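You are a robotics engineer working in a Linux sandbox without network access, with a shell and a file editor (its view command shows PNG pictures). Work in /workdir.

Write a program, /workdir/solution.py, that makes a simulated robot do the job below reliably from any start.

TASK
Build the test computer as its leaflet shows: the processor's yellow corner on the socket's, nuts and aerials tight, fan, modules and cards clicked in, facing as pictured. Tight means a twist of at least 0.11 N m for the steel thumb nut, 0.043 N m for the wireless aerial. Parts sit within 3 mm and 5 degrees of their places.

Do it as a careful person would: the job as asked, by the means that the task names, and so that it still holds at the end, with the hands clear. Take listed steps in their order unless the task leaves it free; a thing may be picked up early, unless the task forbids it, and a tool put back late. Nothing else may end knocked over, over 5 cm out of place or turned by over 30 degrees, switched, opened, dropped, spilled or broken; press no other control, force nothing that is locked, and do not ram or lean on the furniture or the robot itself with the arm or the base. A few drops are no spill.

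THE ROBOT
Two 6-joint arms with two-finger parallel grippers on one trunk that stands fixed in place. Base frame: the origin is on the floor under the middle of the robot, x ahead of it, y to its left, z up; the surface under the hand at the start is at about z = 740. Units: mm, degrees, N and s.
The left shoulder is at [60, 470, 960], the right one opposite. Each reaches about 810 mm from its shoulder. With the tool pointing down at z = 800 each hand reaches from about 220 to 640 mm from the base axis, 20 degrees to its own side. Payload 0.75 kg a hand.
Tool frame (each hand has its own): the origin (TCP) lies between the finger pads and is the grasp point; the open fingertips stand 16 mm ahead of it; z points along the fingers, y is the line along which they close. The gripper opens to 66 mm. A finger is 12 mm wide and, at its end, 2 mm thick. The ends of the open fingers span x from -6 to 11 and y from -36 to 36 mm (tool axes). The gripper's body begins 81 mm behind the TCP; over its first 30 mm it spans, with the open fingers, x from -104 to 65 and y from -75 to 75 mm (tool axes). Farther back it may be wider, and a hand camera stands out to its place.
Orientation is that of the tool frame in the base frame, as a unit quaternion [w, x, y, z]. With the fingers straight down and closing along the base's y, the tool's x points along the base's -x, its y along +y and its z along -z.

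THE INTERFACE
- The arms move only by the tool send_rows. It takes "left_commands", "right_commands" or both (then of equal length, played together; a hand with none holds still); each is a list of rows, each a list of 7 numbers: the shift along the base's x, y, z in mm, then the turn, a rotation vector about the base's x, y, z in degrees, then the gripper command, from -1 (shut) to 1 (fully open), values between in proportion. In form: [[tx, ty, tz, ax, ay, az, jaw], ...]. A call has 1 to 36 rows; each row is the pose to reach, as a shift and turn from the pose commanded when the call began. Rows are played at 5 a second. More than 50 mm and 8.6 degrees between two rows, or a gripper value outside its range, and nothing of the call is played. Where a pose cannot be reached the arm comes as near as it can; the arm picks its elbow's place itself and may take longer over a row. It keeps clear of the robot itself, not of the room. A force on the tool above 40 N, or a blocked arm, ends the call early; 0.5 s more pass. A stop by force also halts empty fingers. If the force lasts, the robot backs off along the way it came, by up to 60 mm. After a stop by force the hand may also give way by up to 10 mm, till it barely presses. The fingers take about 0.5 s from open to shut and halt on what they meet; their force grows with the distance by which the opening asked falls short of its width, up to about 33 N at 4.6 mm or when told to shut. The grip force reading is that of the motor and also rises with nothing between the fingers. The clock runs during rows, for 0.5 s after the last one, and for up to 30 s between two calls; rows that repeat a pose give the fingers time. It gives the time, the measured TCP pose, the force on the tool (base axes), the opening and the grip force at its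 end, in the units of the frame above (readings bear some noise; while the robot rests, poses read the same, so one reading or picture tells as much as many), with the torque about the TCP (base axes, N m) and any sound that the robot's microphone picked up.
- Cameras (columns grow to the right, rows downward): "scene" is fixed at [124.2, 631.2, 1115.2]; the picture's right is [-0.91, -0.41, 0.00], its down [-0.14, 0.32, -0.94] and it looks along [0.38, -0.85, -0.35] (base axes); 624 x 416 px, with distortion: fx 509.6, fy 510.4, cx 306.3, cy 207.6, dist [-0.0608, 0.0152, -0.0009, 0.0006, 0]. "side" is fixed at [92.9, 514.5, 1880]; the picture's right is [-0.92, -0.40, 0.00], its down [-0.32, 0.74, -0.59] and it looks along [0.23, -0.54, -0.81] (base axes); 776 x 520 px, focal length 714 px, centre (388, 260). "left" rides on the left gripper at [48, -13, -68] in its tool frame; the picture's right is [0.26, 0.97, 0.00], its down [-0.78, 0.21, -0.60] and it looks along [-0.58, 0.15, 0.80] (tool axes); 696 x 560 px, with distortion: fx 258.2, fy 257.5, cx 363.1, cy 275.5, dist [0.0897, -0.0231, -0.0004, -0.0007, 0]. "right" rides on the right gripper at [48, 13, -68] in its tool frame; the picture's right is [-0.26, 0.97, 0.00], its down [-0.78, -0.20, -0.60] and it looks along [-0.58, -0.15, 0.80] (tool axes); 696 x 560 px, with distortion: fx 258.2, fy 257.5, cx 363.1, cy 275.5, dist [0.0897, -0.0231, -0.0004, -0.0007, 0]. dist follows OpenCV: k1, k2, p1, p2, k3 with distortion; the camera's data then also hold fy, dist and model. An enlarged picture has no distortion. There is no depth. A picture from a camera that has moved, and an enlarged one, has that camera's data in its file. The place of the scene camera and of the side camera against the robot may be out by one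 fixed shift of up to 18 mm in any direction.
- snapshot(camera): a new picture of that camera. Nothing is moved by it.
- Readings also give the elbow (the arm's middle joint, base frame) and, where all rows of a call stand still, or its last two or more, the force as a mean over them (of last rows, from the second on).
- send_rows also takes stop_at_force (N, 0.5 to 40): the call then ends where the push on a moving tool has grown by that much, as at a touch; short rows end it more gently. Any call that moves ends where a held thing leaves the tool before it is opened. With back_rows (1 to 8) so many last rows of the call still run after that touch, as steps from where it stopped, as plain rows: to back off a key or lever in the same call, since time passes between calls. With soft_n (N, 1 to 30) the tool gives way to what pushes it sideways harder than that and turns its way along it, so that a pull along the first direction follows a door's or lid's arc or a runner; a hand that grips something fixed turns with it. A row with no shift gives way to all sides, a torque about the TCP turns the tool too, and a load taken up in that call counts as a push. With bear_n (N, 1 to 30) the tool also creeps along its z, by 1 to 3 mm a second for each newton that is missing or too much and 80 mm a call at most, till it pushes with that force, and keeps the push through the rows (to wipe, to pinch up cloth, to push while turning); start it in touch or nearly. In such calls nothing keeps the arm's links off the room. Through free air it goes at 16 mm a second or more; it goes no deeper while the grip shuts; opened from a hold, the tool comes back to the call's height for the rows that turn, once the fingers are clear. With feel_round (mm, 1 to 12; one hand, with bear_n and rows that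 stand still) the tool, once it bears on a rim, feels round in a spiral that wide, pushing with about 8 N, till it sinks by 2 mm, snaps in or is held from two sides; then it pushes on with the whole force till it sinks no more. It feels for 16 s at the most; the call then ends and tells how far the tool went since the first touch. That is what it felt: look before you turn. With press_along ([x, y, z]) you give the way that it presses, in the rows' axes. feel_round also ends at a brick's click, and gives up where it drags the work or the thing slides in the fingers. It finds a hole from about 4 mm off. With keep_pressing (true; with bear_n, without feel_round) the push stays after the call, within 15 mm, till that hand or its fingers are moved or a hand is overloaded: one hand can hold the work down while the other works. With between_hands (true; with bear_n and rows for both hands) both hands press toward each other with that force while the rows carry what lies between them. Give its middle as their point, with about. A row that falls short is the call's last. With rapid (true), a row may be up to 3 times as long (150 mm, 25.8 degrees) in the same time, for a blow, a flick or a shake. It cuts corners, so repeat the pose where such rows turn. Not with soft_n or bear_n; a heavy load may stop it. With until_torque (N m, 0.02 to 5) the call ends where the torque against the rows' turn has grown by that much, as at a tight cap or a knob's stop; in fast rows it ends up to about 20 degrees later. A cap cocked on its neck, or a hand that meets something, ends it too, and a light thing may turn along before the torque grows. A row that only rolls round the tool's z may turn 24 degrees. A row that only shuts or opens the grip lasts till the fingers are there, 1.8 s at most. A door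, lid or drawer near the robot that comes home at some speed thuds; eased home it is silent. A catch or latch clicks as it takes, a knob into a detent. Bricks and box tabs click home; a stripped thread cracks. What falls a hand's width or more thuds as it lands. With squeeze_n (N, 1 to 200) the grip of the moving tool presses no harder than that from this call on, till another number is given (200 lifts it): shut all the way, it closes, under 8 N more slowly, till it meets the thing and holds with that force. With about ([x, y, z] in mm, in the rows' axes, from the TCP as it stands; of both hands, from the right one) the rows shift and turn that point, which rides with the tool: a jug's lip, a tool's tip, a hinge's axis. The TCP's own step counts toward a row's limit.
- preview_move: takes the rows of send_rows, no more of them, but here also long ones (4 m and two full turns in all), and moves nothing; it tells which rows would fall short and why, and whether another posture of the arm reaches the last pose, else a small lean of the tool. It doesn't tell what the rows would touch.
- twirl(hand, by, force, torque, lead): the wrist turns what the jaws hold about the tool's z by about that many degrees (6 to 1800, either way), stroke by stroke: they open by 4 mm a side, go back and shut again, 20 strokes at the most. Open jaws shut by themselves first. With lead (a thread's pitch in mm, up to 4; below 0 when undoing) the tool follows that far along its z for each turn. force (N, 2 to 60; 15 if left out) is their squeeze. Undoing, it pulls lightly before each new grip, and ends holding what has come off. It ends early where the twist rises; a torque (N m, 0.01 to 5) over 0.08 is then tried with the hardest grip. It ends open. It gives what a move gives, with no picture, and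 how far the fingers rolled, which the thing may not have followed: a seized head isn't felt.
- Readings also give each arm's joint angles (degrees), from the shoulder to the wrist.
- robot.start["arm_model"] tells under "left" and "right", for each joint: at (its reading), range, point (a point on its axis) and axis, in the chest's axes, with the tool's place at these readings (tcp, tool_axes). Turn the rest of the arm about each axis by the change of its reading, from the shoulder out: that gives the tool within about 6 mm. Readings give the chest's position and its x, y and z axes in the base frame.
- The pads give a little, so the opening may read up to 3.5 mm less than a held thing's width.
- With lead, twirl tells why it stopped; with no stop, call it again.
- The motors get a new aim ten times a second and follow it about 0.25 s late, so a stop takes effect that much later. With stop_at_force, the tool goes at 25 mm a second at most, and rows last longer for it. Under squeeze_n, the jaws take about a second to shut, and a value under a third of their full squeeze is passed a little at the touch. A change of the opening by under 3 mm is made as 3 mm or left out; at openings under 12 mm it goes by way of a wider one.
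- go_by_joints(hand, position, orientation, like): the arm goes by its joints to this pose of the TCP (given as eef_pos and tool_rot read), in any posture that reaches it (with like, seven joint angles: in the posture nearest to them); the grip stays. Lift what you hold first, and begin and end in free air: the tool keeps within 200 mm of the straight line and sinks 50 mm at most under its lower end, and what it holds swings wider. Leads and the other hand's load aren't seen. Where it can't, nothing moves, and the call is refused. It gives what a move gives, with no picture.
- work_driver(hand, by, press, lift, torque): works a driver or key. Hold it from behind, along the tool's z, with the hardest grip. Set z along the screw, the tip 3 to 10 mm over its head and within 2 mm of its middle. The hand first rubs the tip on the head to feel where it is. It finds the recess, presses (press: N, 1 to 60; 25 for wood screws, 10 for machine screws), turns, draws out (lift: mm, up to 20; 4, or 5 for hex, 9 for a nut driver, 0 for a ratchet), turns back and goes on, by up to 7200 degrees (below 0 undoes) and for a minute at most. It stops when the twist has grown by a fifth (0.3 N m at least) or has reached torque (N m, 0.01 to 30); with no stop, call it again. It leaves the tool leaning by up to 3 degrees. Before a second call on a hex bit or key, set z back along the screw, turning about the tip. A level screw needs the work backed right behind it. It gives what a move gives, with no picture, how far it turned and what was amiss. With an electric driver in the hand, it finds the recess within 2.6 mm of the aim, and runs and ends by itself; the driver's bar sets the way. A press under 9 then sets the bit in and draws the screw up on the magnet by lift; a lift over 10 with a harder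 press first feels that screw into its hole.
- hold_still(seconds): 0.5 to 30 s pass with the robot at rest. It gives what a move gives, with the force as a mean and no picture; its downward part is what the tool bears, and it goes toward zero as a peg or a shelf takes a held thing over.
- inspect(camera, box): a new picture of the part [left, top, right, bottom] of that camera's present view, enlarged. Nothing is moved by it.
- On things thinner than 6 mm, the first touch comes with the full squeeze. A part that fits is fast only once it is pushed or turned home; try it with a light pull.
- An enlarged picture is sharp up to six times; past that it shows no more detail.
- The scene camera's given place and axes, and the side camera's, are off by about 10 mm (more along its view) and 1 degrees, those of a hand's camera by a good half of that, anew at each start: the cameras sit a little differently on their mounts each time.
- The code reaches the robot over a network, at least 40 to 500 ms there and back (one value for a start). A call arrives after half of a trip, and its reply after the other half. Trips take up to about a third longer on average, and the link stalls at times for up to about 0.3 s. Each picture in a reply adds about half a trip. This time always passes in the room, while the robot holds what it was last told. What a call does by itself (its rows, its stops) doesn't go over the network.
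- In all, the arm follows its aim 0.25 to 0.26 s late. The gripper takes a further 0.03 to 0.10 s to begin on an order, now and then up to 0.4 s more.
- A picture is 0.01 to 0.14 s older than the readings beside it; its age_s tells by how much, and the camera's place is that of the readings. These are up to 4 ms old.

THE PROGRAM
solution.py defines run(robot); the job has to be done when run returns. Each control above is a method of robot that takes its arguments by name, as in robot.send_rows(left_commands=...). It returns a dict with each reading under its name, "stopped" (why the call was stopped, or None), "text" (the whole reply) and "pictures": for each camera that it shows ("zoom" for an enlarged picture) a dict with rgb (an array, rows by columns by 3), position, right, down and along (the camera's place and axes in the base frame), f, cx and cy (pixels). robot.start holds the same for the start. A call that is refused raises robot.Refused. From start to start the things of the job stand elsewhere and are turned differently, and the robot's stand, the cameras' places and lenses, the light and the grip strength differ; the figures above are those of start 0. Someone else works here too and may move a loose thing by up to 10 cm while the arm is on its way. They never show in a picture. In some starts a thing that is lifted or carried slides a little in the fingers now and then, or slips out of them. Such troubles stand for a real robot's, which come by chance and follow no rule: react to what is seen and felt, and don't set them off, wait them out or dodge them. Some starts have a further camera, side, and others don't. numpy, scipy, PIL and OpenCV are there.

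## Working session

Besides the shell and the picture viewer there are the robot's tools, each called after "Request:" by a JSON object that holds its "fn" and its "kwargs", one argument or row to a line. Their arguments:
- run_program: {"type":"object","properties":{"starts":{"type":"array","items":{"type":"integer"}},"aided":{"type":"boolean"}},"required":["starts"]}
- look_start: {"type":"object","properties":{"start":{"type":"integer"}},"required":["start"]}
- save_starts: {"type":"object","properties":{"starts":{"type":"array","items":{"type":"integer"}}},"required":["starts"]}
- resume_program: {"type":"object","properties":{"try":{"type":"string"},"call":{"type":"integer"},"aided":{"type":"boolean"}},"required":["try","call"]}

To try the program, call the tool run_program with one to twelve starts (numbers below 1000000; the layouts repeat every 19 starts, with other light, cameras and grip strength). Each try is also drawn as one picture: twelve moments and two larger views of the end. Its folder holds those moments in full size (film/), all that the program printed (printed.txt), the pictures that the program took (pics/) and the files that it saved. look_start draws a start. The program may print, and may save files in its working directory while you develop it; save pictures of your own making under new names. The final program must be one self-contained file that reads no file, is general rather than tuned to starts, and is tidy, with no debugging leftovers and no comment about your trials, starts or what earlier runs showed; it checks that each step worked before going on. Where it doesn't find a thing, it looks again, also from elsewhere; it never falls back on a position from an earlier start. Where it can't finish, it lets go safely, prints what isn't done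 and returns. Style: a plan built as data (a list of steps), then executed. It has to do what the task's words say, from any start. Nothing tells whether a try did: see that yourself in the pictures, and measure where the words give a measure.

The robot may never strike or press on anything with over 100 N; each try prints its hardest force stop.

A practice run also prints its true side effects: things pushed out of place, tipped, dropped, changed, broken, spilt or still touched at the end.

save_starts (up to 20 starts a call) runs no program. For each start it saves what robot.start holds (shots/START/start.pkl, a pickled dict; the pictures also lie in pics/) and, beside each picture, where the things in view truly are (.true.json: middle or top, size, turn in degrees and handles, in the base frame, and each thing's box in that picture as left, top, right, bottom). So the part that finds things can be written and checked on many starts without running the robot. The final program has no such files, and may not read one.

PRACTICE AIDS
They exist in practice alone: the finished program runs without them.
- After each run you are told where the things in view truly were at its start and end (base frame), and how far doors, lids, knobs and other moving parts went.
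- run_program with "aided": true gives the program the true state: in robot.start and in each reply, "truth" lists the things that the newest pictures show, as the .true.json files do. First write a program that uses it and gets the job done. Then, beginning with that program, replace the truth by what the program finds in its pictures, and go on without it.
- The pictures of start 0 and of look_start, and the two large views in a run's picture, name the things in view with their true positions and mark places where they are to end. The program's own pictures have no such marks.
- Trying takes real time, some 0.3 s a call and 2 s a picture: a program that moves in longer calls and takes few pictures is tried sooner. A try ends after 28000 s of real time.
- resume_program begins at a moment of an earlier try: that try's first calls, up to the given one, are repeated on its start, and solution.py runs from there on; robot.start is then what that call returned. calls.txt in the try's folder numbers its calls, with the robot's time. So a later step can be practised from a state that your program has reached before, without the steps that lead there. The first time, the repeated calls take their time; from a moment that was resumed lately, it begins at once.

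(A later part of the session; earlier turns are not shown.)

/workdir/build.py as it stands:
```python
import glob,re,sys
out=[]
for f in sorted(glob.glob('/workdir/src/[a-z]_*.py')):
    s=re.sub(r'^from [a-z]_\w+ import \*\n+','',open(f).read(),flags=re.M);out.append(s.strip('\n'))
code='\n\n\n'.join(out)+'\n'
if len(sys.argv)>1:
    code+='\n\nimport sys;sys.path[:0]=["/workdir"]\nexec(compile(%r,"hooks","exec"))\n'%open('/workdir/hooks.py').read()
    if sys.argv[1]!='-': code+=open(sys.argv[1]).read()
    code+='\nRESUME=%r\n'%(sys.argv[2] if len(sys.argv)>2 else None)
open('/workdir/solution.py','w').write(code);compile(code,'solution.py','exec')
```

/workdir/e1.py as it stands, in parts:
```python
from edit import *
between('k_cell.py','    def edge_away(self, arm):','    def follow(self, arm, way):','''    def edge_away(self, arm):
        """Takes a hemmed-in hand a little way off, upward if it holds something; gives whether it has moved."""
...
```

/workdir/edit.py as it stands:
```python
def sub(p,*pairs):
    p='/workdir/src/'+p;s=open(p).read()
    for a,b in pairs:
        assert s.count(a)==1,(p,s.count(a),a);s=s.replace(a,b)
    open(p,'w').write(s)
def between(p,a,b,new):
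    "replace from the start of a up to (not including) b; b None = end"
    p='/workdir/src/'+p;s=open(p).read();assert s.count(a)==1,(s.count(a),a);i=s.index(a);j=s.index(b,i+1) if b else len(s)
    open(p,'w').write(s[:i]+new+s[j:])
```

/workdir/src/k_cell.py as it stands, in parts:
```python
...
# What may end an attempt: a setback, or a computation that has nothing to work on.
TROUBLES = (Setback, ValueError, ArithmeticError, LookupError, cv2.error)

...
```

Request:
{"fn": "run_program", "kwargs": {
  "starts": [67,29,70,13,4,66]
}}

```text
start 67: the program ran to its end; ended at 88 s after 36 calls; force stops 0; side effects: none; picture: runs/056_start67/film.png
truly, at the start (base frame, mm): processor middle [370.0, 230.0, 765.0], turned -90.0 degrees; copper heat sink middle [391.0, 423.0, 761.0], turned 128.0 degrees; steel thumb nut middle [503.0, 244.0, 759.0], turned -89.0 degrees; steel thumb nut middle [647.0, 182.0, 748.0], turned 171.0 degrees; cooler fan middle [379.0, 312.0, 759.0], turned 106.0 degrees; red memory stick middle [545.0, -155.0, 773.0], turned -90.0 degrees; red memory stick middle [545.0, -200.0, 773.0], turned -90.0 degrees; yellow power module middle [306.0, -254.0, 754.0], turned -180.0 degrees; orange drive module middle [500.0, -265.0, 778.0], turned -90.0 degrees; graphics card middle [425.0, -222.0, 787.0], turned -90.0 degrees; blue sound card middle [365.0, -222.0, 780.0], turned -90.0 degrees; wireless aerial middle [590.0, 350.0, 803.0], turned -90.0 degrees; wireless aerial middle [535.0, 295.0, 803.0], turned -90.0 degrees; test bench mainboard middle [490.0, 30.0, 774.0], turned -90.0 degrees; computer parts board middle [475.0, 30.0, 751.0], turned -90.0 degrees
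truly, at the end (base frame, mm): processor middle [370.0, 230.0, 765.0], turned -90.0 degrees; copper heat sink middle [391.0, 423.0, 761.0], turned 128.0 degrees; steel thumb nut middle [503.0, 244.0, 759.0], turned -89.0 degrees; steel thumb nut middle [647.0, 182.0, 748.0], turned 171.0 degrees; cooler fan middle [379.0, 312.0, 759.0], turned 106.0 degrees; red memory stick middle [545.0, -155.0, 773.0], turned -90.0 degrees; red memory stick middle [545.0, -200.0, 773.0], turned -90.0 degrees; yellow power module middle [306.0, -254.0, 754.0], turned -180.0 degrees; orange drive module middle [500.0, -265.0, 778.0], turned -90.0 degrees; graphics card middle [425.0, -222.0, 787.0], turned -90.0 degrees; blue sound card middle [365.0, -222.0, 780.0], turned -90.0 degrees; wireless aerial middle [590.0, 350.0, 803.0], turned -90.0 degrees; wireless aerial middle [535.0, 295.0, 803.0], turned -90.0 degrees
 find left 25; find right 7; find right 6; find right 3; find right 4; find right 3; find right 50;
[7, 7] [array([-484.,  -32., -738.]), array([-492.,  -33., -739.])] 38s

start 29: the program ran to its end; ended at 95 s after 34 calls; force stops 0; side effects: none; picture: runs/056_start29/film.png
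truly, at the start (base frame, mm): processor middle [370.0, 230.0, 765.0], turned -90.0 degrees; copper heat sink middle [391.0, 423.0, 761.0], turned 128.0 degrees; steel thumb nut middle [503.0, 244.0, 759.0], turned -89.0 degrees; steel thumb nut middle [647.0, 181.0, 748.0], turned 171.0 degrees; cooler fan middle [379.0, 312.0, 759.0], turned 106.0 degrees; red memory stick middle [545.0, -155.0, 773.0], turned -90.0 degrees; red memory stick middle [545.0, -200.0, 773.0], turned -90.0 degrees; yellow power module middle [306.0, -254.0, 754.0], turned -180.0 degrees; orange drive module middle [500.0, -265.0, 778.0], turned -90.0 degrees; graphics card middle [425.0, -222.0, 787.0], turned -90.0 degrees; blue sound card middle [365.0, -222.0, 780.0], turned -90.0 degrees; wireless aerial middle [590.0, 350.0, 803.0], turned -90.0 degrees; wireless aerial middle [535.0, 295.0, 803.0], turned -90.0 degrees; computer parts board middle [475.0, 30.0, 751.0], turned -90.0 degrees; test bench mainboard middle [490.0, 30.0, 774.0], turned -90.0 degrees
truly, at the end (base frame, mm): processor middle [370.0, 230.0, 765.0], turned -90.0 degrees; copper heat sink middle [391.0, 423.0, 761.0], turned 128.0 degrees; steel thumb nut middle [503.0, 244.0, 759.0], turned -89.0 degrees; steel thumb nut middle [647.0, 181.0, 748.0], turned 171.0 degrees; cooler fan middle [379.0, 312.0, 759.0], turned 106.0 degrees; red memory stick middle [545.0, -155.0, 773.0], turned -90.0 degrees; red memory stick middle [545.0, -200.0, 773.0], turned -90.0 degrees; yellow power module middle [306.0, -254.0, 754.0], turned -180.0 degrees; orange drive module middle [500.0, -265.0, 778.0], turned -90.0 degrees; graphics card middle [425.0, -222.0, 787.0], turned -90.0 degrees; blue sound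 card middle [365.0, -222.0, 780.0], turned -90.0 degrees; wireless aerial middle [590.0, 350.0, 803.0], turned -90.0 degrees; wireless aerial middle [535.0, 295.0, 803.0], turned -90.0 degrees
 find left 25; find right 15;
[7, 7] [array([-483.,  -32., -738.]), array([-493.,  -31., -739.])] 35s

start 70: the program ran to its end; ended at 115 s after 38 calls; force stops 0; side effects: none; picture: runs/056_start70/film.png
truly, at the start (base frame, mm): processor middle [420.0, 130.0, 765.0], turned -90.0 degrees; copper heat sink middle [423.0, 282.0, 766.0], turned 155.0 degrees; steel thumb nut middle [623.0, 170.0, 760.0], turned 177.0 degrees; steel thumb nut middle [652.0, 333.0, 748.0], turned 85.0 degrees; cooler fan middle [354.0, 6.0, 755.0], turned -100.0 degrees; red memory stick middle [595.0, -255.0, 773.0], turned -90.0 degrees; red memory stick middle [595.0, -300.0, 773.0], turned -90.0 degrees; yellow power module middle [387.0, -386.0, 759.0], turned -174.0 degrees; orange drive module middle [550.0, -365.0, 778.0], turned -90.0 degrees; graphics card middle [475.0, -322.0, 787.0], turned -90.0 degrees; blue sound card middle [415.0, -322.0, 780.0], turned -90.0 degrees; wireless aerial middle [640.0, 250.0, 803.0], turned -90.0 degrees; wireless aerial middle [585.0, 195.0, 803.0], turned -90.0 degrees; test bench mainboard middle [540.0, -70.0, 774.0], turned -90.0 degrees; computer parts board middle [525.0, -70.0, 751.0], turned -90.0 degrees
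truly, at the end (base frame, mm): processor middle [420.0, 130.0, 765.0], turned -90.0 degrees; copper heat sink middle [423.0, 282.0, 766.0], turned 155.0 degrees; steel thumb nut middle [623.0, 170.0, 760.0], turned 177.0 degrees; steel thumb nut middle [652.0, 333.0, 748.0], turned 85.0 degrees; cooler fan middle [354.0, 6.0, 755.0], turned -100.0 degrees; red memory stick middle [595.0, -255.0, 773.0], turned -90.0 degrees; red memory stick middle [595.0, -300.0, 773.0], turned -90.0 degrees; yellow power module middle [387.0, -386.0, 759.0], turned -174.0 degrees; orange drive module middle [550.0, -365.0, 778.0], turned -90.0 degrees; graphics card middle [475.0, -322.0, 787.0], turned -90.0 degrees; blue sound card middle [415.0, -322.0, 780.0], turned -90.0 degrees; wireless aerial middle [640.0, 250.0, 803.0], turned -90.0 degrees; wireless aerial middle [585.0, 195.0, 803.0], turned -90.0 degrees
 find left 11; find left 4; find left 4; find left 4; find left 64; find right 8; find right 8; find right 4; find right 4; find right 4; find right 42;
[7, 7] [array([-547.,   69., -741.]), array([-538.,   69., -740.])] 48s

start 13: the program ran to its end; ended at 98 s after 40 calls; force stops 0; side effects: none; picture: runs/056_start13/film.png
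truly, at the start (base frame, mm): processor middle [420.0, 130.0, 765.0], turned -90.0 degrees; copper heat sink middle [423.0, 282.0, 766.0], turned 155.0 degrees; steel thumb nut middle [623.0, 170.0, 760.0], turned 177.0 degrees; steel thumb nut middle [652.0, 333.0, 748.0], turned 85.0 degrees; cooler fan middle [354.0, 6.0, 755.0], turned -100.0 degrees; red memory stick middle [595.0, -255.0, 773.0], turned -90.0 degrees; red memory stick middle [595.0, -300.0, 773.0], turned -90.0 degrees; yellow power module middle [387.0, -386.0, 759.0], turned -174.0 degrees; orange drive module middle [550.0, -365.0, 778.0], turned -90.0 degrees; graphics card middle [475.0, -322.0, 787.0], turned -90.0 degrees; blue sound card middle [415.0, -322.0, 780.0], turned -90.0 degrees; wireless aerial middle [640.0, 250.0, 803.0], turned -90.0 degrees; wireless aerial middle [585.0, 195.0, 803.0], turned -90.0 degrees; test bench mainboard middle [540.0, -70.0, 774.0], turned -90.0 degrees; computer parts board middle [525.0, -70.0, 751.0], turned -90.0 degrees
truly, at the end (base frame, mm): processor middle [420.0, 130.0, 765.0], turned -90.0 degrees; copper heat sink middle [423.0, 282.0, 766.0], turned 155.0 degrees; steel thumb nut middle [623.0, 170.0, 760.0], turned 177.0 degrees; steel thumb nut middle [652.0, 333.0, 748.0], turned 85.0 degrees; cooler fan middle [354.0, 6.0, 755.0], turned -100.0 degrees; red memory stick middle [595.0, -255.0, 773.0], turned -90.0 degrees; red memory stick middle [595.0, -300.0, 773.0], turned -90.0 degrees; yellow power module middle [387.0, -386.0, 759.0], turned -174.0 degrees; orange drive module middle [550.0, -365.0, 778.0], turned -90.0 degrees; graphics card middle [475.0, -322.0, 787.0], turned -90.0 degrees; blue sound card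 middle [415.0, -322.0, 780.0], turned -90.0 degrees; wireless aerial middle [640.0, 250.0, 803.0], turned -90.0 degrees; wireless aerial middle [585.0, 195.0, 803.0], turned -90.0 degrees
 find left 12; find left 4; find left 4; find left 5; find left 73; find right 14;
[7, 7] [array([-545.,   70., -740.]), array([-538.,   68., -741.])] 41s

start 4: the program ran to its end; ended at 85 s after 36 calls; force stops 0; side effects: none; picture: runs/056_start4/film.png
truly, at the start (base frame, mm): processor middle [320.0, 180.0, 765.0], turned -90.0 degrees; copper heat sink middle [426.0, 359.0, 761.0], turned 73.0 degrees; steel thumb nut middle [238.0, 145.0, 747.0], turned -95.0 degrees; steel thumb nut middle [564.0, 230.0, 759.0], turned 84.0 degrees; cooler fan middle [400.0, 180.0, 759.0], turned -90.0 degrees; red memory stick middle [495.0, -205.0, 773.0], turned -90.0 degrees; red memory stick middle [495.0, -232.0, 761.0], turned 90.0 degrees; yellow power module middle [541.0, -377.0, 756.0], turned -90.0 degrees; orange drive module middle [450.0, -315.0, 778.0], turned -90.0 degrees; graphics card middle [569.0, -261.0, 770.0], turned -166.0 degrees; blue sound card middle [315.0, -272.0, 780.0], turned -90.0 degrees; wireless aerial middle [540.0, 300.0, 803.0], turned -90.0 degrees; wireless aerial middle [485.0, 245.0, 803.0], turned -90.0 degrees; test bench mainboard middle [440.0, -20.0, 774.0], turned -90.0 degrees; computer parts board middle [425.0, -20.0, 751.0], turned -90.0 degrees; test computer leaflet middle [710.0, 8.0, 873.0], turned -91.0 degrees
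truly, at the end (base frame, mm): processor middle [320.0, 180.0, 765.0], turned -90.0 degrees; copper heat sink middle [426.0, 359.0, 761.0], turned 73.0 degrees; steel thumb nut middle [238.0, 145.0, 747.0], turned -95.0 degrees; steel thumb nut middle [564.0, 230.0, 759.0], turned 84.0 degrees; cooler fan middle [400.0, 180.0, 759.0], turned -90.0 degrees; red memory stick middle [495.0, -205.0, 773.0], turned -90.0 degrees; red memory stick middle [495.0, -232.0, 761.0], turned 90.0 degrees; yellow power module middle [541.0, -377.0, 756.0], turned -90.0 degrees; orange drive module middle [450.0, -315.0, 778.0], turned -90.0 degrees; graphics card middle [569.0, -261.0, 770.0], turned -166.0 degrees; blue sound card middle [315.0, -272.0, 780.0], turned -90.0 degrees; wireless aerial middle [540.0, 300.0, 803.0], turned -90.0 degrees; wireless aerial middle [485.0, 245.0, 803.0], turned -90.0 degrees
 find left 34; find right 25;
[7, 7] [array([-428.,   24., -739.]), array([-433.,   21., -738.])] 33s

start 66: the program ran to its end; ended at 79 s after 34 calls; force stops 0; side effects: none; picture: runs/056_start66/film.png
truly, at the start (base frame, mm): processor middle [320.0, 280.0, 765.0], turned -90.0 degrees; copper heat sink middle [419.0, 459.0, 763.0], turned -14.0 degrees; steel thumb nut middle [258.0, 341.0, 747.0], turned -152.0 degrees; steel thumb nut middle [606.0, 293.0, 748.0], turned 167.0 degrees; cooler fan middle [558.0, 489.0, 747.0], turned -113.0 degrees; red memory stick middle [495.0, -105.0, 773.0], turned -90.0 degrees; red memory stick middle [495.0, -150.0, 773.0], turned -90.0 degrees; yellow power module middle [596.0, -202.0, 747.0], turned -1.0 degrees; orange drive module middle [450.0, -215.0, 778.0], turned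 -90.0 degrees; graphics card middle [563.0, -297.0, 755.0], turned -165.0 degrees; blue sound card middle [315.0, -172.0, 780.0], turned -90.0 degrees; wireless aerial middle [540.0, 400.0, 803.0], turned -90.0 degrees; wireless aerial middle [485.0, 345.0, 803.0], turned -90.0 degrees; test bench mainboard middle [440.0, 80.0, 774.0], turned -90.0 degrees; computer parts board middle [425.0, 80.0, 751.0], turned -90.0 degrees
truly, at the end (base frame, mm): processor middle [320.0, 280.0, 765.0], turned -90.0 degrees; copper heat sink middle [419.0, 459.0, 763.0], turned -14.0 degrees; steel thumb nut middle [258.0, 341.0, 747.0], turned -152.0 degrees; steel thumb nut middle [606.0, 293.0, 748.0], turned 167.0 degrees; cooler fan middle [558.0, 489.0, 747.0], turned -113.0 degrees; red memory stick middle [495.0, -105.0, 773.0], turned -90.0 degrees; red memory stick middle [495.0, -150.0, 773.0], turned -90.0 degrees; yellow power module middle [596.0, -202.0, 747.0], turned -1.0 degrees; orange drive module middle [450.0, -215.0, 778.0], turned -90.0 degrees; graphics card middle [563.0, -297.0, 755.0], turned -165.0 degrees; blue sound card middle [315.0, -172.0, 780.0], turned -90.0 degrees; wireless aerial middle [540.0, 400.0, 803.0], turned -90.0 degrees; wireless aerial middle [485.0, 345.0, 803.0], turned -90.0 degrees
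 find left 26; find right 18;
[7, 7] [array([-429.,  -81., -739.]), array([-424.,  -80., -738.])] 32s
```

```bash
cd /workdir; cat > e_.py <<'EOF'
from edit import *
sub('k_cell.py',("TROUBLES = (Setback, ValueError, ArithmeticError, LookupError, cv2.error)","TROUBLES = (Setback, ValueError, TypeError, AttributeError, ArithmeticError, LookupError, cv2.error)"))
EOF
./py e_.py; ./py build.py; ./py lint.py; cp solution.py clean_3.py; rm -rf bak_src_15; cp -r src bak_src_15; wc -l solution.py; tail -15 solution.py
```

```text
unused top ['run']
attrs never read []
undefined in tighten ['stop']
undefined in carry_out ['trouble']
undefined in run ['trouble']
unused in _add_box ['faces']
unused in _add_mark ['edges']
unused in outline ['eye']
long []
no doc ['__init__', '_add_box', '_add_rod', '_add_mark', '__init__', '__init__', '__init__', '__init__', '__init__', '__init__']
2961 solution.py
            cell.go(arm, arm.rest)


def run(robot):
    """Works through the plan, says what is left undone, and ends with the hands empty and clear."""
    cell, done = Cell(robot), 0
    cell.grips = all_grips()
    try:
        take_stock(cell)
        for step in PLAN:
            carry_out(cell, step)
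            done += 1
    except TROUBLES as trouble:
        print(f"Not done, as {trouble}: " + ", ".join(step.title for step in PLAN[done:]))
    withdraw(cell)
```

Request:
{"fn": "run_program", "kwargs": {
  "starts": [86,108,80,73,74,75]
}}

```text
start 86: the program ran to its end; ended at 2626 s after 1377 calls; force stops 0; side effects: none; picture: runs/057_start86/film.png
truly, at the start (base frame, mm): processor middle [370.0, 230.0, 765.0], turned -90.0 degrees; copper heat sink middle [391.0, 423.0, 761.0], turned 128.0 degrees; steel thumb nut middle [503.0, 244.0, 759.0], turned -89.0 degrees; steel thumb nut middle [647.0, 181.0, 748.0], turned 171.0 degrees; cooler fan middle [379.0, 312.0, 759.0], turned 106.0 degrees; red memory stick middle [545.0, -155.0, 773.0], turned -90.0 degrees; red memory stick middle [545.0, -200.0, 773.0], turned -90.0 degrees; yellow power module middle [306.0, -254.0, 754.0], turned -180.0 degrees; orange drive module middle [500.0, -265.0, 778.0], turned -90.0 degrees; graphics card middle [425.0, -222.0, 787.0], turned -90.0 degrees; blue sound card middle [365.0, -222.0, 780.0], turned -90.0 degrees; wireless aerial middle [590.0, 350.0, 803.0], turned -90.0 degrees; wireless aerial middle [535.0, 295.0, 803.0], turned -90.0 degrees; test bench mainboard middle [490.0, 30.0, 774.0], turned -90.0 degrees; computer parts board middle [475.0, 30.0, 751.0], turned -90.0 degrees
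truly, at the end (base frame, mm): processor middle [524.0, 66.0, 776.0], turned -92.0 degrees; copper heat sink middle [523.0, 66.0, 794.0], turned -92.0 degrees; steel thumb nut middle [463.0, 68.0, 794.0], turned -94.0 degrees; steel thumb nut middle [583.0, 65.0, 794.0], turned 94.0 degrees; cooler fan middle [523.0, 66.0, 810.0], turned -1.0 degrees; red memory stick middle [525.0, 134.0, 790.0], turned 89.0 degrees; red memory stick middle [521.0, -2.0, 790.0], turned -92.0 degrees; yellow power module middle [552.0, -55.0, 792.0], turned 89.0 degrees; orange drive module middle [480.0, -53.0, 795.0], turned 89.0 degrees; graphics card middle [430.0, 81.0, 804.0], turned -91.0 degrees; blue sound card middle [388.0, 107.0, 797.0], turned -92.0 degrees; wireless aerial middle [398.0, -94.0, 833.0], turned -86.0 degrees; wireless aerial middle [568.0, -99.0, 833.0], turned -80.0 degrees

start 108: the program ran to its end; ended at 5474 s after 2689 calls; force stops 2, the hardest at 44 N; side effects: none; picture: runs/057_start108/film.png
truly, at the start (base frame, mm): processor middle [420.0, 130.0, 765.0], turned -90.0 degrees; copper heat sink middle [423.0, 282.0, 766.0], turned 155.0 degrees; steel thumb nut middle [623.0, 170.0, 760.0], turned 177.0 degrees; steel thumb nut middle [652.0, 333.0, 748.0], turned 85.0 degrees; cooler fan middle [354.0, 6.0, 755.0], turned -100.0 degrees; red memory stick middle [595.0, -255.0, 773.0], turned -90.0 degrees; red memory stick middle [595.0, -300.0, 773.0], turned -90.0 degrees; yellow power module middle [387.0, -386.0, 759.0], turned -174.0 degrees; orange drive module middle [550.0, -365.0, 778.0], turned -90.0 degrees; graphics card middle [475.0, -322.0, 787.0], turned -90.0 degrees; blue sound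 card middle [415.0, -322.0, 780.0], turned -90.0 degrees; wireless aerial middle [640.0, 250.0, 803.0], turned -90.0 degrees; wireless aerial middle [585.0, 195.0, 803.0], turned -90.0 degrees; test bench mainboard middle [540.0, -70.0, 774.0], turned -90.0 degrees; computer parts board middle [525.0, -70.0, 751.0], turned -90.0 degrees
truly, at the end (base frame, mm): processor middle [566.0, -45.0, 776.0], turned -91.0 degrees; copper heat sink middle [565.0, -45.0, 794.0], turned -91.0 degrees; steel thumb nut middle [625.0, -45.0, 794.0], turned -63.0 degrees; steel thumb nut middle [505.0, -43.0, 794.0], turned -157.0 degrees; cooler fan middle [565.0, -45.0, 810.0], turned 88.0 degrees; red memory stick middle [566.0, 24.0, 790.0], turned 90.0 degrees; red memory stick middle [564.0, -112.0, 790.0], turned -91.0 degrees; yellow power module middle [596.0, -165.0, 792.0], turned 89.0 degrees; orange drive module middle [523.0, -164.0, 795.0], turned -91.0 degrees; graphics card middle [472.0, -30.0, 804.0], turned -91.0 degrees; blue sound card middle [430.0, -5.0, 797.0], turned -91.0 degrees; wireless aerial middle [442.0, -207.0, 833.0], turned 109.0 degrees; wireless aerial middle [612.0, -209.0, 833.0], turned 114.0 degrees
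processor into its socket: the processor has shifted in the right hand
far thumb nut tight: the left hand did not get hold of the thumb nut
left memory stick clicked in: the left arm was stopped in row 4 (left hand): the force on the tool passed its limit at 44 N (the readings are from after the stop); the commanded pose is now the measured one
left memory stick clicked in: the memory stick does not go in
left memory stick clicked in: the left arm was stopped in row 4 (left hand): the force on the tool passed its limit at 43 N (the readings are from after the stop); the commanded pose is now the measured one

start 80: the program ran to its end; ended at 3276 s after 1650 calls; force stops 2, the hardest at 40 N; side effects: none; picture: runs/057_start80/film.png
truly, at the start (base frame, mm): processor middle [320.0, 180.0, 765.0], turned -90.0 degrees; copper heat sink middle [426.0, 359.0, 761.0], turned 73.0 degrees; steel thumb nut middle [238.0, 145.0, 747.0], turned -95.0 degrees; steel thumb nut middle [564.0, 230.0, 759.0], turned 84.0 degrees; cooler fan middle [400.0, 180.0, 759.0], turned -90.0 degrees; red memory stick middle [495.0, -205.0, 773.0], turned -90.0 degrees; red memory stick middle [495.0, -231.0, 761.0], turned 90.0 degrees; yellow power module middle [541.0, -376.0, 756.0], turned -90.0 degrees; orange drive module middle [450.0, -315.0, 778.0], turned -90.0 degrees; graphics card middle [570.0, -261.0, 770.0], turned -166.0 degrees; blue sound card middle [315.0, -272.0, 780.0], turned -90.0 degrees; wireless aerial middle [540.0, 300.0, 803.0], turned -90.0 degrees; wireless aerial middle [485.0, 245.0, 803.0], turned -90.0 degrees; test bench mainboard middle [440.0, -20.0, 774.0], turned -90.0 degrees; computer parts board middle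 [425.0, -20.0, 751.0], turned -90.0 degrees; test computer leaflet middle [710.0, 8.0, 873.0], turned -91.0 degrees
truly, at the end (base frame, mm): processor middle [475.0, 15.0, 776.0], turned -89.0 degrees; copper heat sink middle [475.0, 15.0, 794.0], turned -90.0 degrees; steel thumb nut middle [415.0, 15.0, 794.0], turned -125.0 degrees; steel thumb nut middle [535.0, 16.0, 794.0], turned 65.0 degrees; cooler fan middle [475.0, 15.0, 810.0], turned 90.0 degrees; red memory stick middle [474.0, 83.0, 790.0], turned 91.0 degrees; red memory stick middle [475.0, -53.0, 790.0], turned -89.0 degrees; yellow power module middle [508.0, -104.0, 792.0], turned -89.0 degrees; orange drive module middle [436.0, -105.0, 795.0], turned 91.0 degrees; graphics card middle [381.0, 28.0, 804.0], turned -90.0 degrees; blue sound card middle [339.0, 51.0, 797.0], turned -89.0 degrees; wireless aerial middle [356.0, -150.0, 833.0], turned -132.0 degrees; wireless aerial middle [526.0, -148.0, 833.0], turned 119.0 degrees
far thumb nut tight: the thumb nut is not where it was
far thumb nut tight: the left arm was stopped in row 3 (left hand): the force on the tool passed its limit at 40 N (the readings are from after the stop); the commanded pose is now the measured one
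far aerial tight: the aerial has shifted in the left hand

start 73: the program ran to its end; ended at 2793 s after 1385 calls; force stops 0; side effects: none; picture: runs/057_start73/film.png
truly, at the start (base frame, mm): processor middle [370.0, 230.0, 765.0], turned -90.0 degrees; copper heat sink middle [368.0, 408.0, 755.0], turned 89.0 degrees; steel thumb nut middle [456.0, 420.0, 747.0], turned -130.0 degrees; steel thumb nut middle [513.0, 333.0, 760.0], turned 106.0 degrees; cooler fan middle [311.0, 88.0, 755.0], turned 3.0 degrees; red memory stick middle [545.0, -155.0, 773.0], turned -90.0 degrees; red memory stick middle [545.0, -200.0, 773.0], turned -90.0 degrees; yellow power module middle [633.0, -302.0, 756.0], turned -6.0 degrees; orange drive module middle [500.0, -265.0, 778.0], turned -90.0 degrees; graphics card middle [425.0, -222.0, 787.0], turned -90.0 degrees; blue sound card middle [365.0, -222.0, 780.0], turned -90.0 degrees; wireless aerial middle [590.0, 350.0, 803.0], turned -90.0 degrees; wireless aerial middle [535.0, 295.0, 803.0], turned -90.0 degrees; test bench mainboard middle [490.0, 30.0, 774.0], turned -90.0 degrees; computer parts board middle [475.0, 30.0, 751.0], turned -90.0 degrees
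truly, at the end (base frame, mm): processor middle [522.0, 67.0, 776.0], turned -90.0 degrees; copper heat sink middle [521.0, 67.0, 794.0], turned -91.0 degrees; steel thumb nut middle [582.0, 67.0, 794.0], turned 73.0 degrees; steel thumb nut middle [462.0, 67.0, 794.0], turned 117.0 degrees; cooler fan middle [521.0, 67.0, 810.0], turned -180.0 degrees; red memory stick middle [522.0, 135.0, 790.0], turned 90.0 degrees; red memory stick middle [521.0, -1.0, 790.0], turned -90.0 degrees; yellow power module middle [553.0, -53.0, 792.0], turned 90.0 degrees; orange drive module middle [481.0, -53.0, 795.0], turned 90.0 degrees; graphics card middle [428.0, 80.0, 804.0], turned -91.0 degrees; blue sound card middle [386.0, 105.0, 797.0], turned -90.0 degrees; wireless aerial middle [400.0, -96.0, 833.0], turned 166.0 degrees; wireless aerial middle [570.0, -97.0, 833.0], turned 175.0 degrees
left memory stick clicked in: the right arm was stopped in row 6 (right hand): the held thing left the tool; the commanded pose is now the measured one
left memory stick clicked in: the memory stick has slipped from the right hand

start 74: the program ran to its end; ended at 3019 s after 1519 calls; force stops 1, the hardest at 48 N; side effects: none; picture: runs/057_start74/film.png
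truly, at the start (base frame, mm): processor middle [320.0, 180.0, 765.0], turned -90.0 degrees; copper heat sink middle [426.0, 363.0, 755.0], turned 90.0 degrees; steel thumb nut middle [595.0, 369.0, 748.0], turned -105.0 degrees; steel thumb nut middle [571.0, 244.0, 760.0], turned 84.0 degrees; cooler fan middle [389.0, 253.0, 759.0], turned 132.0 degrees; red memory stick middle [495.0, -205.0, 773.0], turned -90.0 degrees; red memory stick middle [495.0, -250.0, 773.0], turned -90.0 degrees; yellow power module middle [590.0, -305.0, 754.0], turned 0.0 degrees; orange drive module middle [450.0, -315.0, 778.0], turned -90.0 degrees; graphics card middle [375.0, -272.0, 787.0], turned -90.0 degrees; blue sound card middle [315.0, -272.0, 780.0], turned -90.0 degrees; wireless aerial middle [540.0, 300.0, 803.0], turned -90.0 degrees; wireless aerial middle [485.0, 245.0, 803.0], turned -90.0 degrees; test bench mainboard middle [440.0, -20.0, 774.0], turned -90.0 degrees; computer parts board middle [425.0, -20.0, 751.0], turned -90.0 degrees; test computer leaflet middle [709.0, -36.0, 873.0], turned -85.0 degrees
truly, at the end (base frame, mm): processor middle [474.0, 19.0, 776.0], turned -89.0 degrees; copper heat sink middle [474.0, 18.0, 794.0], turned -89.0 degrees; steel thumb nut middle [534.0, 20.0, 794.0], turned 63.0 degrees; steel thumb nut middle [414.0, 18.0, 794.0], turned 110.0 degrees; cooler fan middle [474.0, 18.0, 810.0], turned -90.0 degrees; red memory stick middle [473.0, 87.0, 790.0], turned 91.0 degrees; red memory stick middle [475.0, -49.0, 790.0], turned 91.0 degrees; yellow power module middle [507.0, -101.0, 793.0], turned -89.0 degrees; orange drive module middle [435.0, -102.0, 795.0], turned 91.0 degrees; graphics card middle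 [380.0, 30.0, 804.0], turned -89.0 degrees; blue sound card middle [337.0, 54.0, 797.0], turned -89.0 degrees; wireless aerial middle [355.0, -147.0, 833.0], turned -86.0 degrees; wireless aerial middle [525.0, -145.0, 833.0], turned -169.0 degrees
near thumb nut tight: the left hand did not get hold of the thumb nut
far thumb nut tight: the left arm was stopped in row 7 (left hand): the held thing left the tool; the commanded pose is now the measured one
far thumb nut tight: the thumb nut has slipped from the left hand
left memory stick clicked in: the left arm was stopped in row 3 (left hand): the force on the tool passed its limit at 48 N (the readings are from after the stop); the commanded pose is now the measured one

start 75: the program ran to its end; ended at 2396 s after 1134 calls; force stops 0; side effects: none; picture: runs/057_start75/film.png
truly, at the start (base frame, mm): processor middle [320.0, 280.0, 765.0], turned -90.0 degrees; copper heat sink middle [335.0, 412.0, 767.0], turned 37.0 degrees; steel thumb nut middle [500.0, 418.0, 760.0], turned 76.0 degrees; steel thumb nut middle [593.0, 119.0, 748.0], turned 135.0 degrees; cooler fan middle [514.0, 276.0, 759.0], turned 170.0 degrees; red memory stick middle [495.0, -105.0, 773.0], turned -90.0 degrees; red memory stick middle [495.0, -150.0, 773.0], turned -90.0 degrees; yellow power module middle [302.0, -250.0, 759.0], turned -157.0 degrees; orange drive module middle [450.0, -215.0, 778.0], turned -90.0 degrees; graphics card middle [375.0, -172.0, 787.0], turned -90.0 degrees; blue sound card middle [315.0, -172.0, 780.0], turned -90.0 degrees; wireless aerial middle [540.0, 400.0, 803.0], turned -90.0 degrees; wireless aerial middle [485.0, 345.0, 803.0], turned -90.0 degrees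; test bench mainboard middle [440.0, 80.0, 774.0], turned -90.0 degrees; computer parts board middle [425.0, 80.0, 751.0], turned -90.0 degrees
truly, at the end (base frame, mm): processor middle [476.0, 118.0, 776.0], turned -90.0 degrees; copper heat sink middle [476.0, 117.0, 794.0], turned -90.0 degrees; steel thumb nut middle [536.0, 118.0, 794.0], turned 46.0 degrees; steel thumb nut middle [416.0, 117.0, 794.0], turned 74.0 degrees; cooler fan middle [476.0, 117.0, 810.0], turned -89.0 degrees; red memory stick middle [475.0, 185.0, 790.0], turned 90.0 degrees; red memory stick middle [476.0, 49.0, 790.0], turned 90.0 degrees; yellow power module middle [508.0, -2.0, 792.0], turned -90.0 degrees; orange drive module middle [436.0, -3.0, 795.0], turned -90.0 degrees; graphics card middle [382.0, 130.0, 804.0], turned -90.0 degrees; blue sound card middle [340.0, 154.0, 797.0], turned -90.0 degrees; wireless aerial middle [356.0, -47.0, 833.0], turned -120.0 degrees; wireless aerial middle [526.0, -46.0, 833.0], turned 178.0 degrees
```

```bash
cd /workdir; cmp solution.py clean_3.py && echo same; ls runs | tail -7; ls runs/057_start108 runs/057_start108/film; df -h /workdir | tail -1; free -g | head -2
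```

```text
same
056_start70
057_start108
057_start73
057_start74
057_start75
057_start80
057_start86
runs/057_start108:
calls.txt
film
film.png
pics
printed.txt
solution.py

runs/057_start108/film:
00_0s.png
01_90s.png
02_239s.png
03_602s.png
04_1028s.png
05_1406s.png
06_1919s.png
07_2623s.png
08_3407s.png
09_4197s.png
10_4901s.png
11_5474s.png
/dev/vda        252G   27G   55G  33% /
               total        used        free      shared  buff/cache   available
Mem:               3           0           3           0           0           3
```

View /workdir/runs/057_start108/film.png

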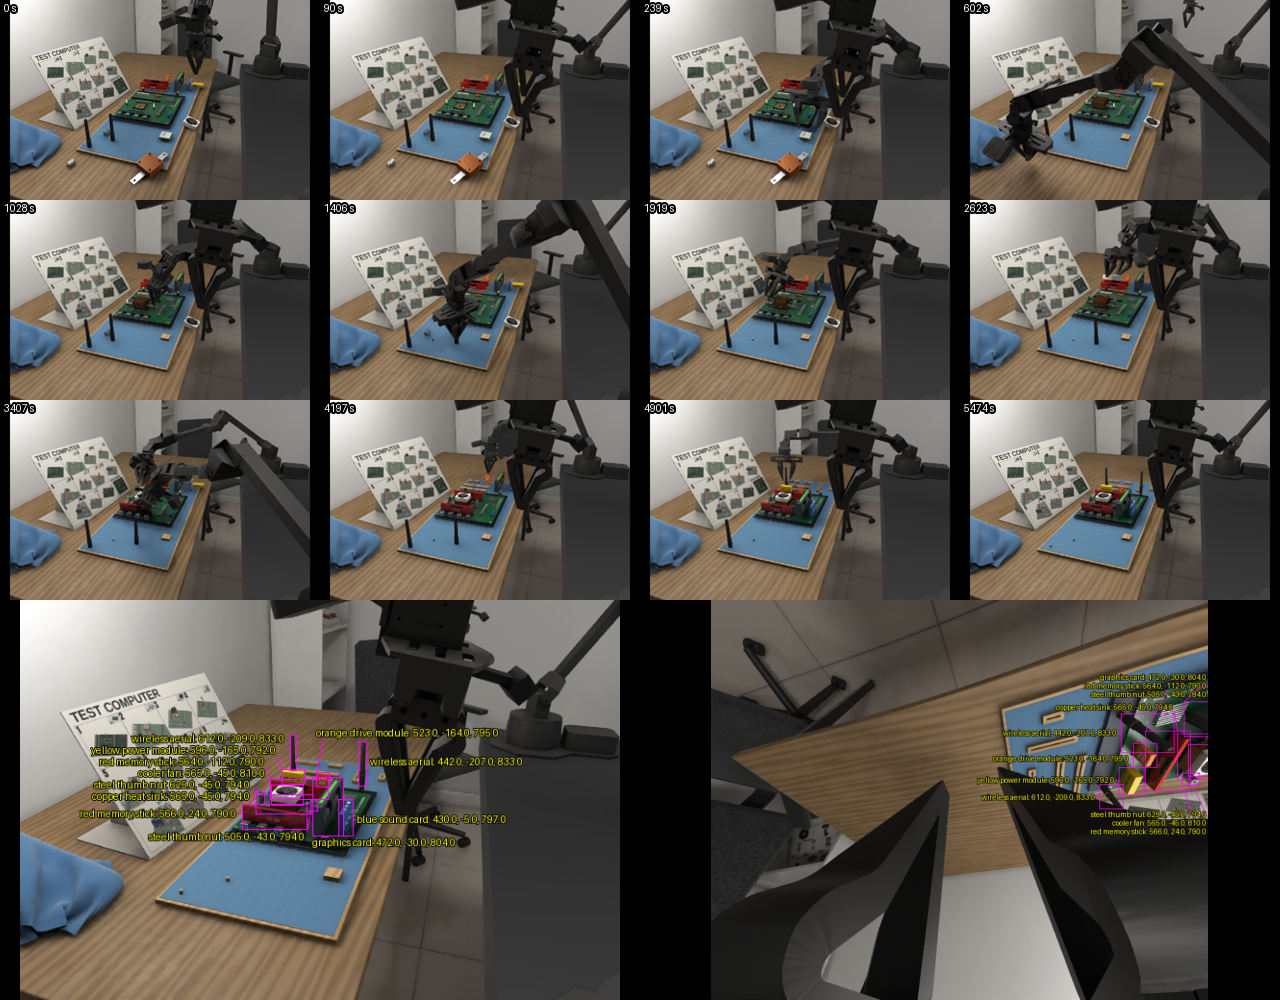

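Request:
{"fn": "run_program", "kwargs": {
  "starts": [76,79,81,82,83,84]
}}

```text
start 76: the program ran to its end; ended at 3059 s after 1238 calls; force stops 0; side effects: none; picture: runs/058_start76/film.png
truly, at the start (base frame, mm): processor middle [320.0, 80.0, 765.0], turned -90.0 degrees; copper heat sink middle [299.0, 169.0, 767.0], turned -71.0 degrees; steel thumb nut middle [542.0, 106.0, 759.0], turned -170.0 degrees; steel thumb nut middle [590.0, -116.0, 748.0], turned -131.0 degrees; cooler fan middle [400.0, 80.0, 759.0], turned -90.0 degrees; red memory stick middle [495.0, -305.0, 773.0], turned -90.0 degrees; red memory stick middle [495.0, -350.0, 773.0], turned -90.0 degrees; yellow power module middle [528.0, -475.0, 756.0], turned -90.0 degrees; orange drive module middle [450.0, -415.0, 778.0], turned -90.0 degrees; graphics card middle [334.0, -472.0, 760.0], turned 162.0 degrees; blue sound card middle [315.0, -372.0, 780.0], turned -90.0 degrees; wireless aerial middle [540.0, 200.0, 803.0], turned -90.0 degrees; wireless aerial middle [485.0, 145.0, 803.0], turned -90.0 degrees; test bench mainboard middle [440.0, -120.0, 774.0], turned -90.0 degrees; computer parts board middle [425.0, -120.0, 751.0], turned -90.0 degrees; test computer leaflet middle [751.0, -116.0, 873.0], turned -99.0 degrees
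truly, at the end (base frame, mm): processor middle [476.0, -84.0, 776.0], turned -90.0 degrees; copper heat sink middle [475.0, -84.0, 794.0], turned -90.0 degrees; steel thumb nut middle [535.0, -83.0, 794.0], turned -150.0 degrees; steel thumb nut middle [415.0, -83.0, 794.0], turned 65.0 degrees; cooler fan middle [475.0, -84.0, 810.0], turned 179.0 degrees; red memory stick middle [475.0, -15.0, 790.0], turned 90.0 degrees; red memory stick middle [475.0, -151.0, 790.0], turned 90.0 degrees; yellow power module middle [507.0, -203.0, 792.0], turned -90.0 degrees; orange drive module middle [435.0, -203.0, 795.0], turned -90.0 degrees; graphics card middle [381.0, -70.0, 804.0], turned -90.0 degrees; blue sound card middle [339.0, -45.0, 797.0], turned -90.0 degrees; wireless aerial middle [354.0, -247.0, 833.0], turned 114.0 degrees; wireless aerial middle [524.0, -247.0, 833.0], turned -176.0 degrees

start 79: the program ran to its end; ended at 2805 s after 1475 calls; force stops 0; side effects: none; picture: runs/058_start79/film.png
truly, at the start (base frame, mm): processor middle [370.0, 180.0, 765.0], turned -90.0 degrees; copper heat sink middle [378.0, 296.0, 767.0], turned -100.0 degrees; steel thumb nut middle [509.0, 355.0, 748.0], turned -167.0 degrees; steel thumb nut middle [641.0, 240.0, 748.0], turned 75.0 degrees; cooler fan middle [450.0, 180.0, 759.0], turned -90.0 degrees; red memory stick middle [545.0, -205.0, 773.0], turned -90.0 degrees; red memory stick middle [545.0, -250.0, 773.0], turned -90.0 degrees; yellow power module middle [613.0, -376.0, 756.0], turned -90.0 degrees; orange drive module middle [500.0, -315.0, 778.0], turned -90.0 degrees; graphics card middle [425.0, -272.0, 787.0], turned -90.0 degrees; blue sound card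 middle [365.0, -272.0, 780.0], turned -90.0 degrees; wireless aerial middle [590.0, 300.0, 803.0], turned -90.0 degrees; wireless aerial middle [535.0, 245.0, 803.0], turned -90.0 degrees; computer parts board middle [475.0, -20.0, 751.0], turned -90.0 degrees; test bench mainboard middle [490.0, -20.0, 774.0], turned -90.0 degrees; test computer leaflet middle [794.0, -40.0, 873.0], turned -91.0 degrees
truly, at the end (base frame, mm): processor middle [527.0, 13.0, 776.0], turned -91.0 degrees; copper heat sink middle [527.0, 13.0, 794.0], turned 89.0 degrees; steel thumb nut middle [467.0, 14.0, 794.0], turned 84.0 degrees; steel thumb nut middle [587.0, 12.0, 794.0], turned 98.0 degrees; cooler fan middle [527.0, 13.0, 810.0], turned 179.0 degrees; red memory stick middle [527.0, 81.0, 790.0], turned 89.0 degrees; red memory stick middle [525.0, -55.0, 790.0], turned -91.0 degrees; yellow power module middle [556.0, -107.0, 792.0], turned 89.0 degrees; orange drive module middle [484.0, -106.0, 795.0], turned -91.0 degrees; graphics card middle [433.0, 27.0, 804.0], turned -91.0 degrees; blue sound card middle [391.0, 53.0, 797.0], turned -91.0 degrees; wireless aerial middle [403.0, -149.0, 833.0], turned 84.0 degrees; wireless aerial middle [573.0, -152.0, 833.0], turned 128.0 degrees
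far thumb nut tight: there is no room to hold the thumb nut

start 81: the program ran to its end; ended at 2777 s after 1483 calls; force stops 0; side effects: none; picture: runs/058_start81/film.png
truly, at the start (base frame, mm): processor middle [320.0, 130.0, 765.0], turned -90.0 degrees; copper heat sink middle [377.0, 319.0, 755.0], turned -86.0 degrees; steel thumb nut middle [324.0, 187.0, 759.0], turned 100.0 degrees; steel thumb nut middle [292.0, -12.0, 759.0], turned -26.0 degrees; cooler fan middle [574.0, 154.0, 759.0], turned 98.0 degrees; red memory stick middle [495.0, -255.0, 773.0], turned -90.0 degrees; red memory stick middle [495.0, -282.0, 762.0], turned 90.0 degrees; yellow power module middle [552.0, -400.0, 760.0], turned -90.0 degrees; orange drive module middle [450.0, -365.0, 778.0], turned -90.0 degrees; graphics card middle [620.0, -310.0, 765.0], turned -11.0 degrees; blue sound card middle [315.0, -322.0, 780.0], turned -90.0 degrees; wireless aerial middle [540.0, 250.0, 803.0], turned -90.0 degrees; wireless aerial middle [485.0, 195.0, 803.0], turned -90.0 degrees; test bench mainboard middle [440.0, -70.0, 774.0], turned -90.0 degrees; computer parts board middle [425.0, -70.0, 751.0], turned -90.0 degrees
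truly, at the end (base frame, mm): processor middle [470.0, -34.0, 776.0], turned -88.0 degrees; copper heat sink middle [470.0, -35.0, 794.0], turned 92.0 degrees; steel thumb nut middle [530.0, -32.0, 794.0], turned 63.0 degrees; steel thumb nut middle [410.0, -36.0, 794.0], turned 4.0 degrees; cooler fan middle [470.0, -35.0, 810.0], turned 2.0 degrees; red memory stick middle [467.0, 34.0, 790.0], turned 92.0 degrees; red memory stick middle [472.0, -102.0, 790.0], turned 92.0 degrees; yellow power module middle [506.0, -153.0, 792.0], turned 92.0 degrees; orange drive module middle [434.0, -155.0, 795.0], turned -88.0 degrees; graphics card middle [375.0, -24.0, 804.0], turned -88.0 degrees; blue sound card middle [333.0, -1.0, 797.0], turned -88.0 degrees; wireless aerial middle [355.0, -202.0, 833.0], turned -78.0 degrees; wireless aerial middle [525.0, -196.0, 833.0], turned -94.0 degrees
left memory stick clicked in: the memory stick does not go in

start 82: the program ran to its end; ended at 3684 s after 1711 calls; force stops 2, the hardest at 42 N; side effects: none; picture: runs/058_start82/film.png
truly, at the start (base frame, mm): processor middle [370.0, 280.0, 765.0], turned -90.0 degrees; copper heat sink middle [453.0, 460.0, 763.0], turned -179.0 degrees; steel thumb nut middle [655.0, 160.0, 748.0], turned -44.0 degrees; steel thumb nut middle [379.0, 454.0, 748.0], turned 30.0 degrees; cooler fan middle [509.0, 274.0, 759.0], turned 41.0 degrees; red memory stick middle [545.0, -105.0, 773.0], turned -90.0 degrees; red memory stick middle [545.0, -150.0, 773.0], turned -90.0 degrees; yellow power module middle [566.0, -297.0, 747.0], turned 65.0 degrees; orange drive module middle [500.0, -215.0, 778.0], turned -90.0 degrees; graphics card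 middle [365.0, -258.0, 761.0], turned 134.0 degrees; blue sound card middle [365.0, -172.0, 780.0], turned -90.0 degrees; wireless aerial middle [590.0, 400.0, 803.0], turned -90.0 degrees; wireless aerial middle [535.0, 345.0, 803.0], turned -90.0 degrees; test bench mainboard middle [490.0, 80.0, 774.0], turned -90.0 degrees; computer parts board middle [475.0, 80.0, 751.0], turned -90.0 degrees
truly, at the end (base frame, mm): processor middle [526.0, 117.0, 776.0], turned -90.0 degrees; copper heat sink middle [525.0, 117.0, 794.0], turned 90.0 degrees; steel thumb nut middle [586.0, 117.0, 794.0], turned 22.0 degrees; steel thumb nut middle [466.0, 117.0, 794.0], turned 79.0 degrees; cooler fan middle [525.0, 117.0, 810.0], turned 0.0 degrees; red memory stick middle [527.0, 185.0, 791.0], turned 90.0 degrees; red memory stick middle [526.0, 49.0, 790.0], turned 90.0 degrees; yellow power module middle [557.0, -3.0, 793.0], turned 90.0 degrees; orange drive module middle [485.0, -3.0, 795.0], turned -90.0 degrees; graphics card middle [432.0, 130.0, 804.0], turned -90.0 degrees; blue sound card middle [390.0, 156.0, 797.0], turned -90.0 degrees; wireless aerial middle [405.0, -46.0, 833.0], turned -102.0 degrees; wireless aerial middle [575.0, -47.0, 833.0], turned -74.0 degrees
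right memory stick clicked in: the left arm was stopped in row 36 (left hand): the held thing left the tool; the commanded pose is now the measured one
right memory stick clicked in: the memory stick has slipped from the left hand
right memory stick clicked in: the left arm was stopped in row 3 (left hand): the force on the tool passed its limit at 42 N (the readings are from after the stop); the commanded pose is now the measured one
right memory stick clicked in: the left arm was stopped in row 22 (left hand): the held thing left the tool; the commanded pose is now the measured one
right memory stick clicked in: the memory stick has slipped from the left hand
right memory stick clicked in: the right arm was stopped in row 9 (right hand): the force on the tool passed its limit at 40 N (the readings are from after the stop); the commanded pose is now the measured one
right memory stick clicked in: the memory stick has gone askew in the right hand
right memory stick clicked in: the right arm was stopped in row 5 (right hand): the held thing left the tool; the commanded pose is now the measured one
right memory stick clicked in: the memory stick has slipped from the right hand
yellow module clicked in: the yellow module has shifted in the right hand

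start 83: the program ran to its end; ended at 3725 s after 1820 calls; force stops 0; side effects: none; picture: runs/058_start83/film.png
truly, at the start (base frame, mm): processor middle [370.0, 130.0, 765.0], turned -90.0 degrees; copper heat sink middle [365.0, 247.0, 767.0], turned -90.0 degrees; steel thumb nut middle [637.0, 60.0, 747.0], turned 91.0 degrees; steel thumb nut middle [314.0, 101.0, 752.0], turned -180.0 degrees; cooler fan middle [304.0, -90.0, 754.0], turned -176.0 degrees; red memory stick middle [545.0, -255.0, 773.0], turned -90.0 degrees; red memory stick middle [545.0, -300.0, 773.0], turned -90.0 degrees; yellow power module middle [667.0, -346.0, 747.0], turned -11.0 degrees; orange drive module middle [500.0, -365.0, 778.0], turned -90.0 degrees; graphics card middle [425.0, -322.0, 787.0], turned -90.0 degrees; blue sound card middle [365.0, -322.0, 780.0], turned -90.0 degrees; wireless aerial middle [590.0, 250.0, 803.0], turned -90.0 degrees; wireless aerial middle [535.0, 195.0, 803.0], turned -90.0 degrees; test bench mainboard middle [490.0, -70.0, 774.0], turned -90.0 degrees; computer parts board middle [475.0, -70.0, 751.0], turned -90.0 degrees
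truly, at the end (base frame, mm): processor middle [517.0, -31.0, 776.0], turned -87.0 degrees; copper heat sink middle [517.0, -32.0, 794.0], turned -87.0 degrees; steel thumb nut middle [577.0, -28.0, 794.0], turned -146.0 degrees; steel thumb nut middle [457.0, -34.0, 794.0], turned 15.0 degrees; cooler fan middle [517.0, -32.0, 810.0], turned 2.0 degrees; red memory stick middle [513.0, 37.0, 790.0], turned 93.0 degrees; red memory stick middle [520.0, -99.0, 790.0], turned -87.0 degrees; yellow power module middle [554.0, -149.0, 792.0], turned 93.0 degrees; orange drive module middle [482.0, -153.0, 795.0], turned -87.0 degrees; graphics card middle [422.0, -23.0, 804.0], turned -87.0 degrees; blue sound card middle [379.0, 0.0, 797.0], turned -87.0 degrees; wireless aerial middle [404.0, -201.0, 833.0], turned -154.0 degrees; wireless aerial middle [574.0, -193.0, 833.0], turned -146.0 degrees
far thumb nut tight: the left hand did not get hold of the thumb nut
far thumb nut tight: the left hand did not get hold of the thumb nut
far thumb nut tight: the left hand did not get hold of the thumb nut
far thumb nut tight: the right hand did not get hold of the thumb nut

start 84: the program ran to its end; ended at 2728 s after 1577 calls; force stops 1, the hardest at 112 N; side effects: pc bench tipped; pc sound on the floor; picture: runs/058_start84/film.png
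truly, at the start (base frame, mm): processor middle [370.0, 180.0, 765.0], turned -90.0 degrees; copper heat sink middle [463.0, 358.0, 763.0], turned -45.0 degrees; steel thumb nut middle [344.0, 320.0, 759.0], turned -43.0 degrees; steel thumb nut middle [348.0, 128.0, 759.0], turned 18.0 degrees; cooler fan middle [599.0, 184.0, 759.0], turned -45.0 degrees; red memory stick middle [545.0, -205.0, 773.0], turned -90.0 degrees; red memory stick middle [546.0, -250.0, 773.0], turned -90.0 degrees; yellow power module middle [683.0, -283.0, 747.0], turned -36.0 degrees; orange drive module middle [500.0, -315.0, 778.0], turned -90.0 degrees; graphics card middle [456.0, -292.0, 778.0], turned 91.0 degrees; blue sound card middle [365.0, -272.0, 780.0], turned -90.0 degrees; wireless aerial middle [590.0, 300.0, 803.0], turned -90.0 degrees; wireless aerial middle [535.0, 245.0, 803.0], turned -90.0 degrees; test bench mainboard middle [490.0, -20.0, 774.0], turned -90.0 degrees; computer parts board middle [475.0, -20.0, 751.0], turned -90.0 degrees
truly, at the end (base frame, mm): processor middle [892.0, -41.0, 836.0], turned 13.0 degrees; copper heat sink middle [881.0, -37.0, 853.0], turned -161.0 degrees; steel thumb nut middle [863.0, 19.0, 844.0], turned -122.0 degrees; steel thumb nut middle [890.0, -104.0, 845.0], turned -5.0 degrees; cooler fan middle [869.0, -41.0, 864.0], turned 109.0 degrees; red memory stick middle [835.0, -55.0, 792.0], turned -168.0 degrees; red memory stick middle [708.0, -184.0, 743.0], turned 114.0 degrees; yellow power module middle [744.0, -118.0, 747.0], turned 130.0 degrees; orange drive module middle [963.0, -68.0, 936.0], turned 14.0 degrees; graphics card middle [826.0, -169.0, 749.0], turned -75.0 degrees; blue sound card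 middle [105.0, 1122.0, 4.0], turned 18.0 degrees; wireless aerial middle [592.0, 300.0, 803.0], turned -84.0 degrees; wireless aerial middle [496.0, 257.0, 758.0], turned -115.0 degrees
far aerial tight: the right hand did not get hold of the aerial
far aerial tight: the right hand did not get hold of the aerial
far aerial tight: the right hand did not get hold of the aerial
far aerial tight: the right hand did not get hold of the aerial
far aerial tight: the right hand did not get hold of the aerial
far aerial tight: the right hand did not get hold of the aerial
far aerial tight: the right hand did not get hold of the aerial
far aerial tight: the right hand did not get hold of the aerial
far aerial tight: the right hand did not get hold of the aerial
far aerial tight: the right hand did not get hold of the aerial
far aerial tight: the right hand did not get hold of the aerial
far aerial tight: the right hand did not get hold of the aerial
Not done, as a step has failed too often: far aerial tight, near aerial tight
```

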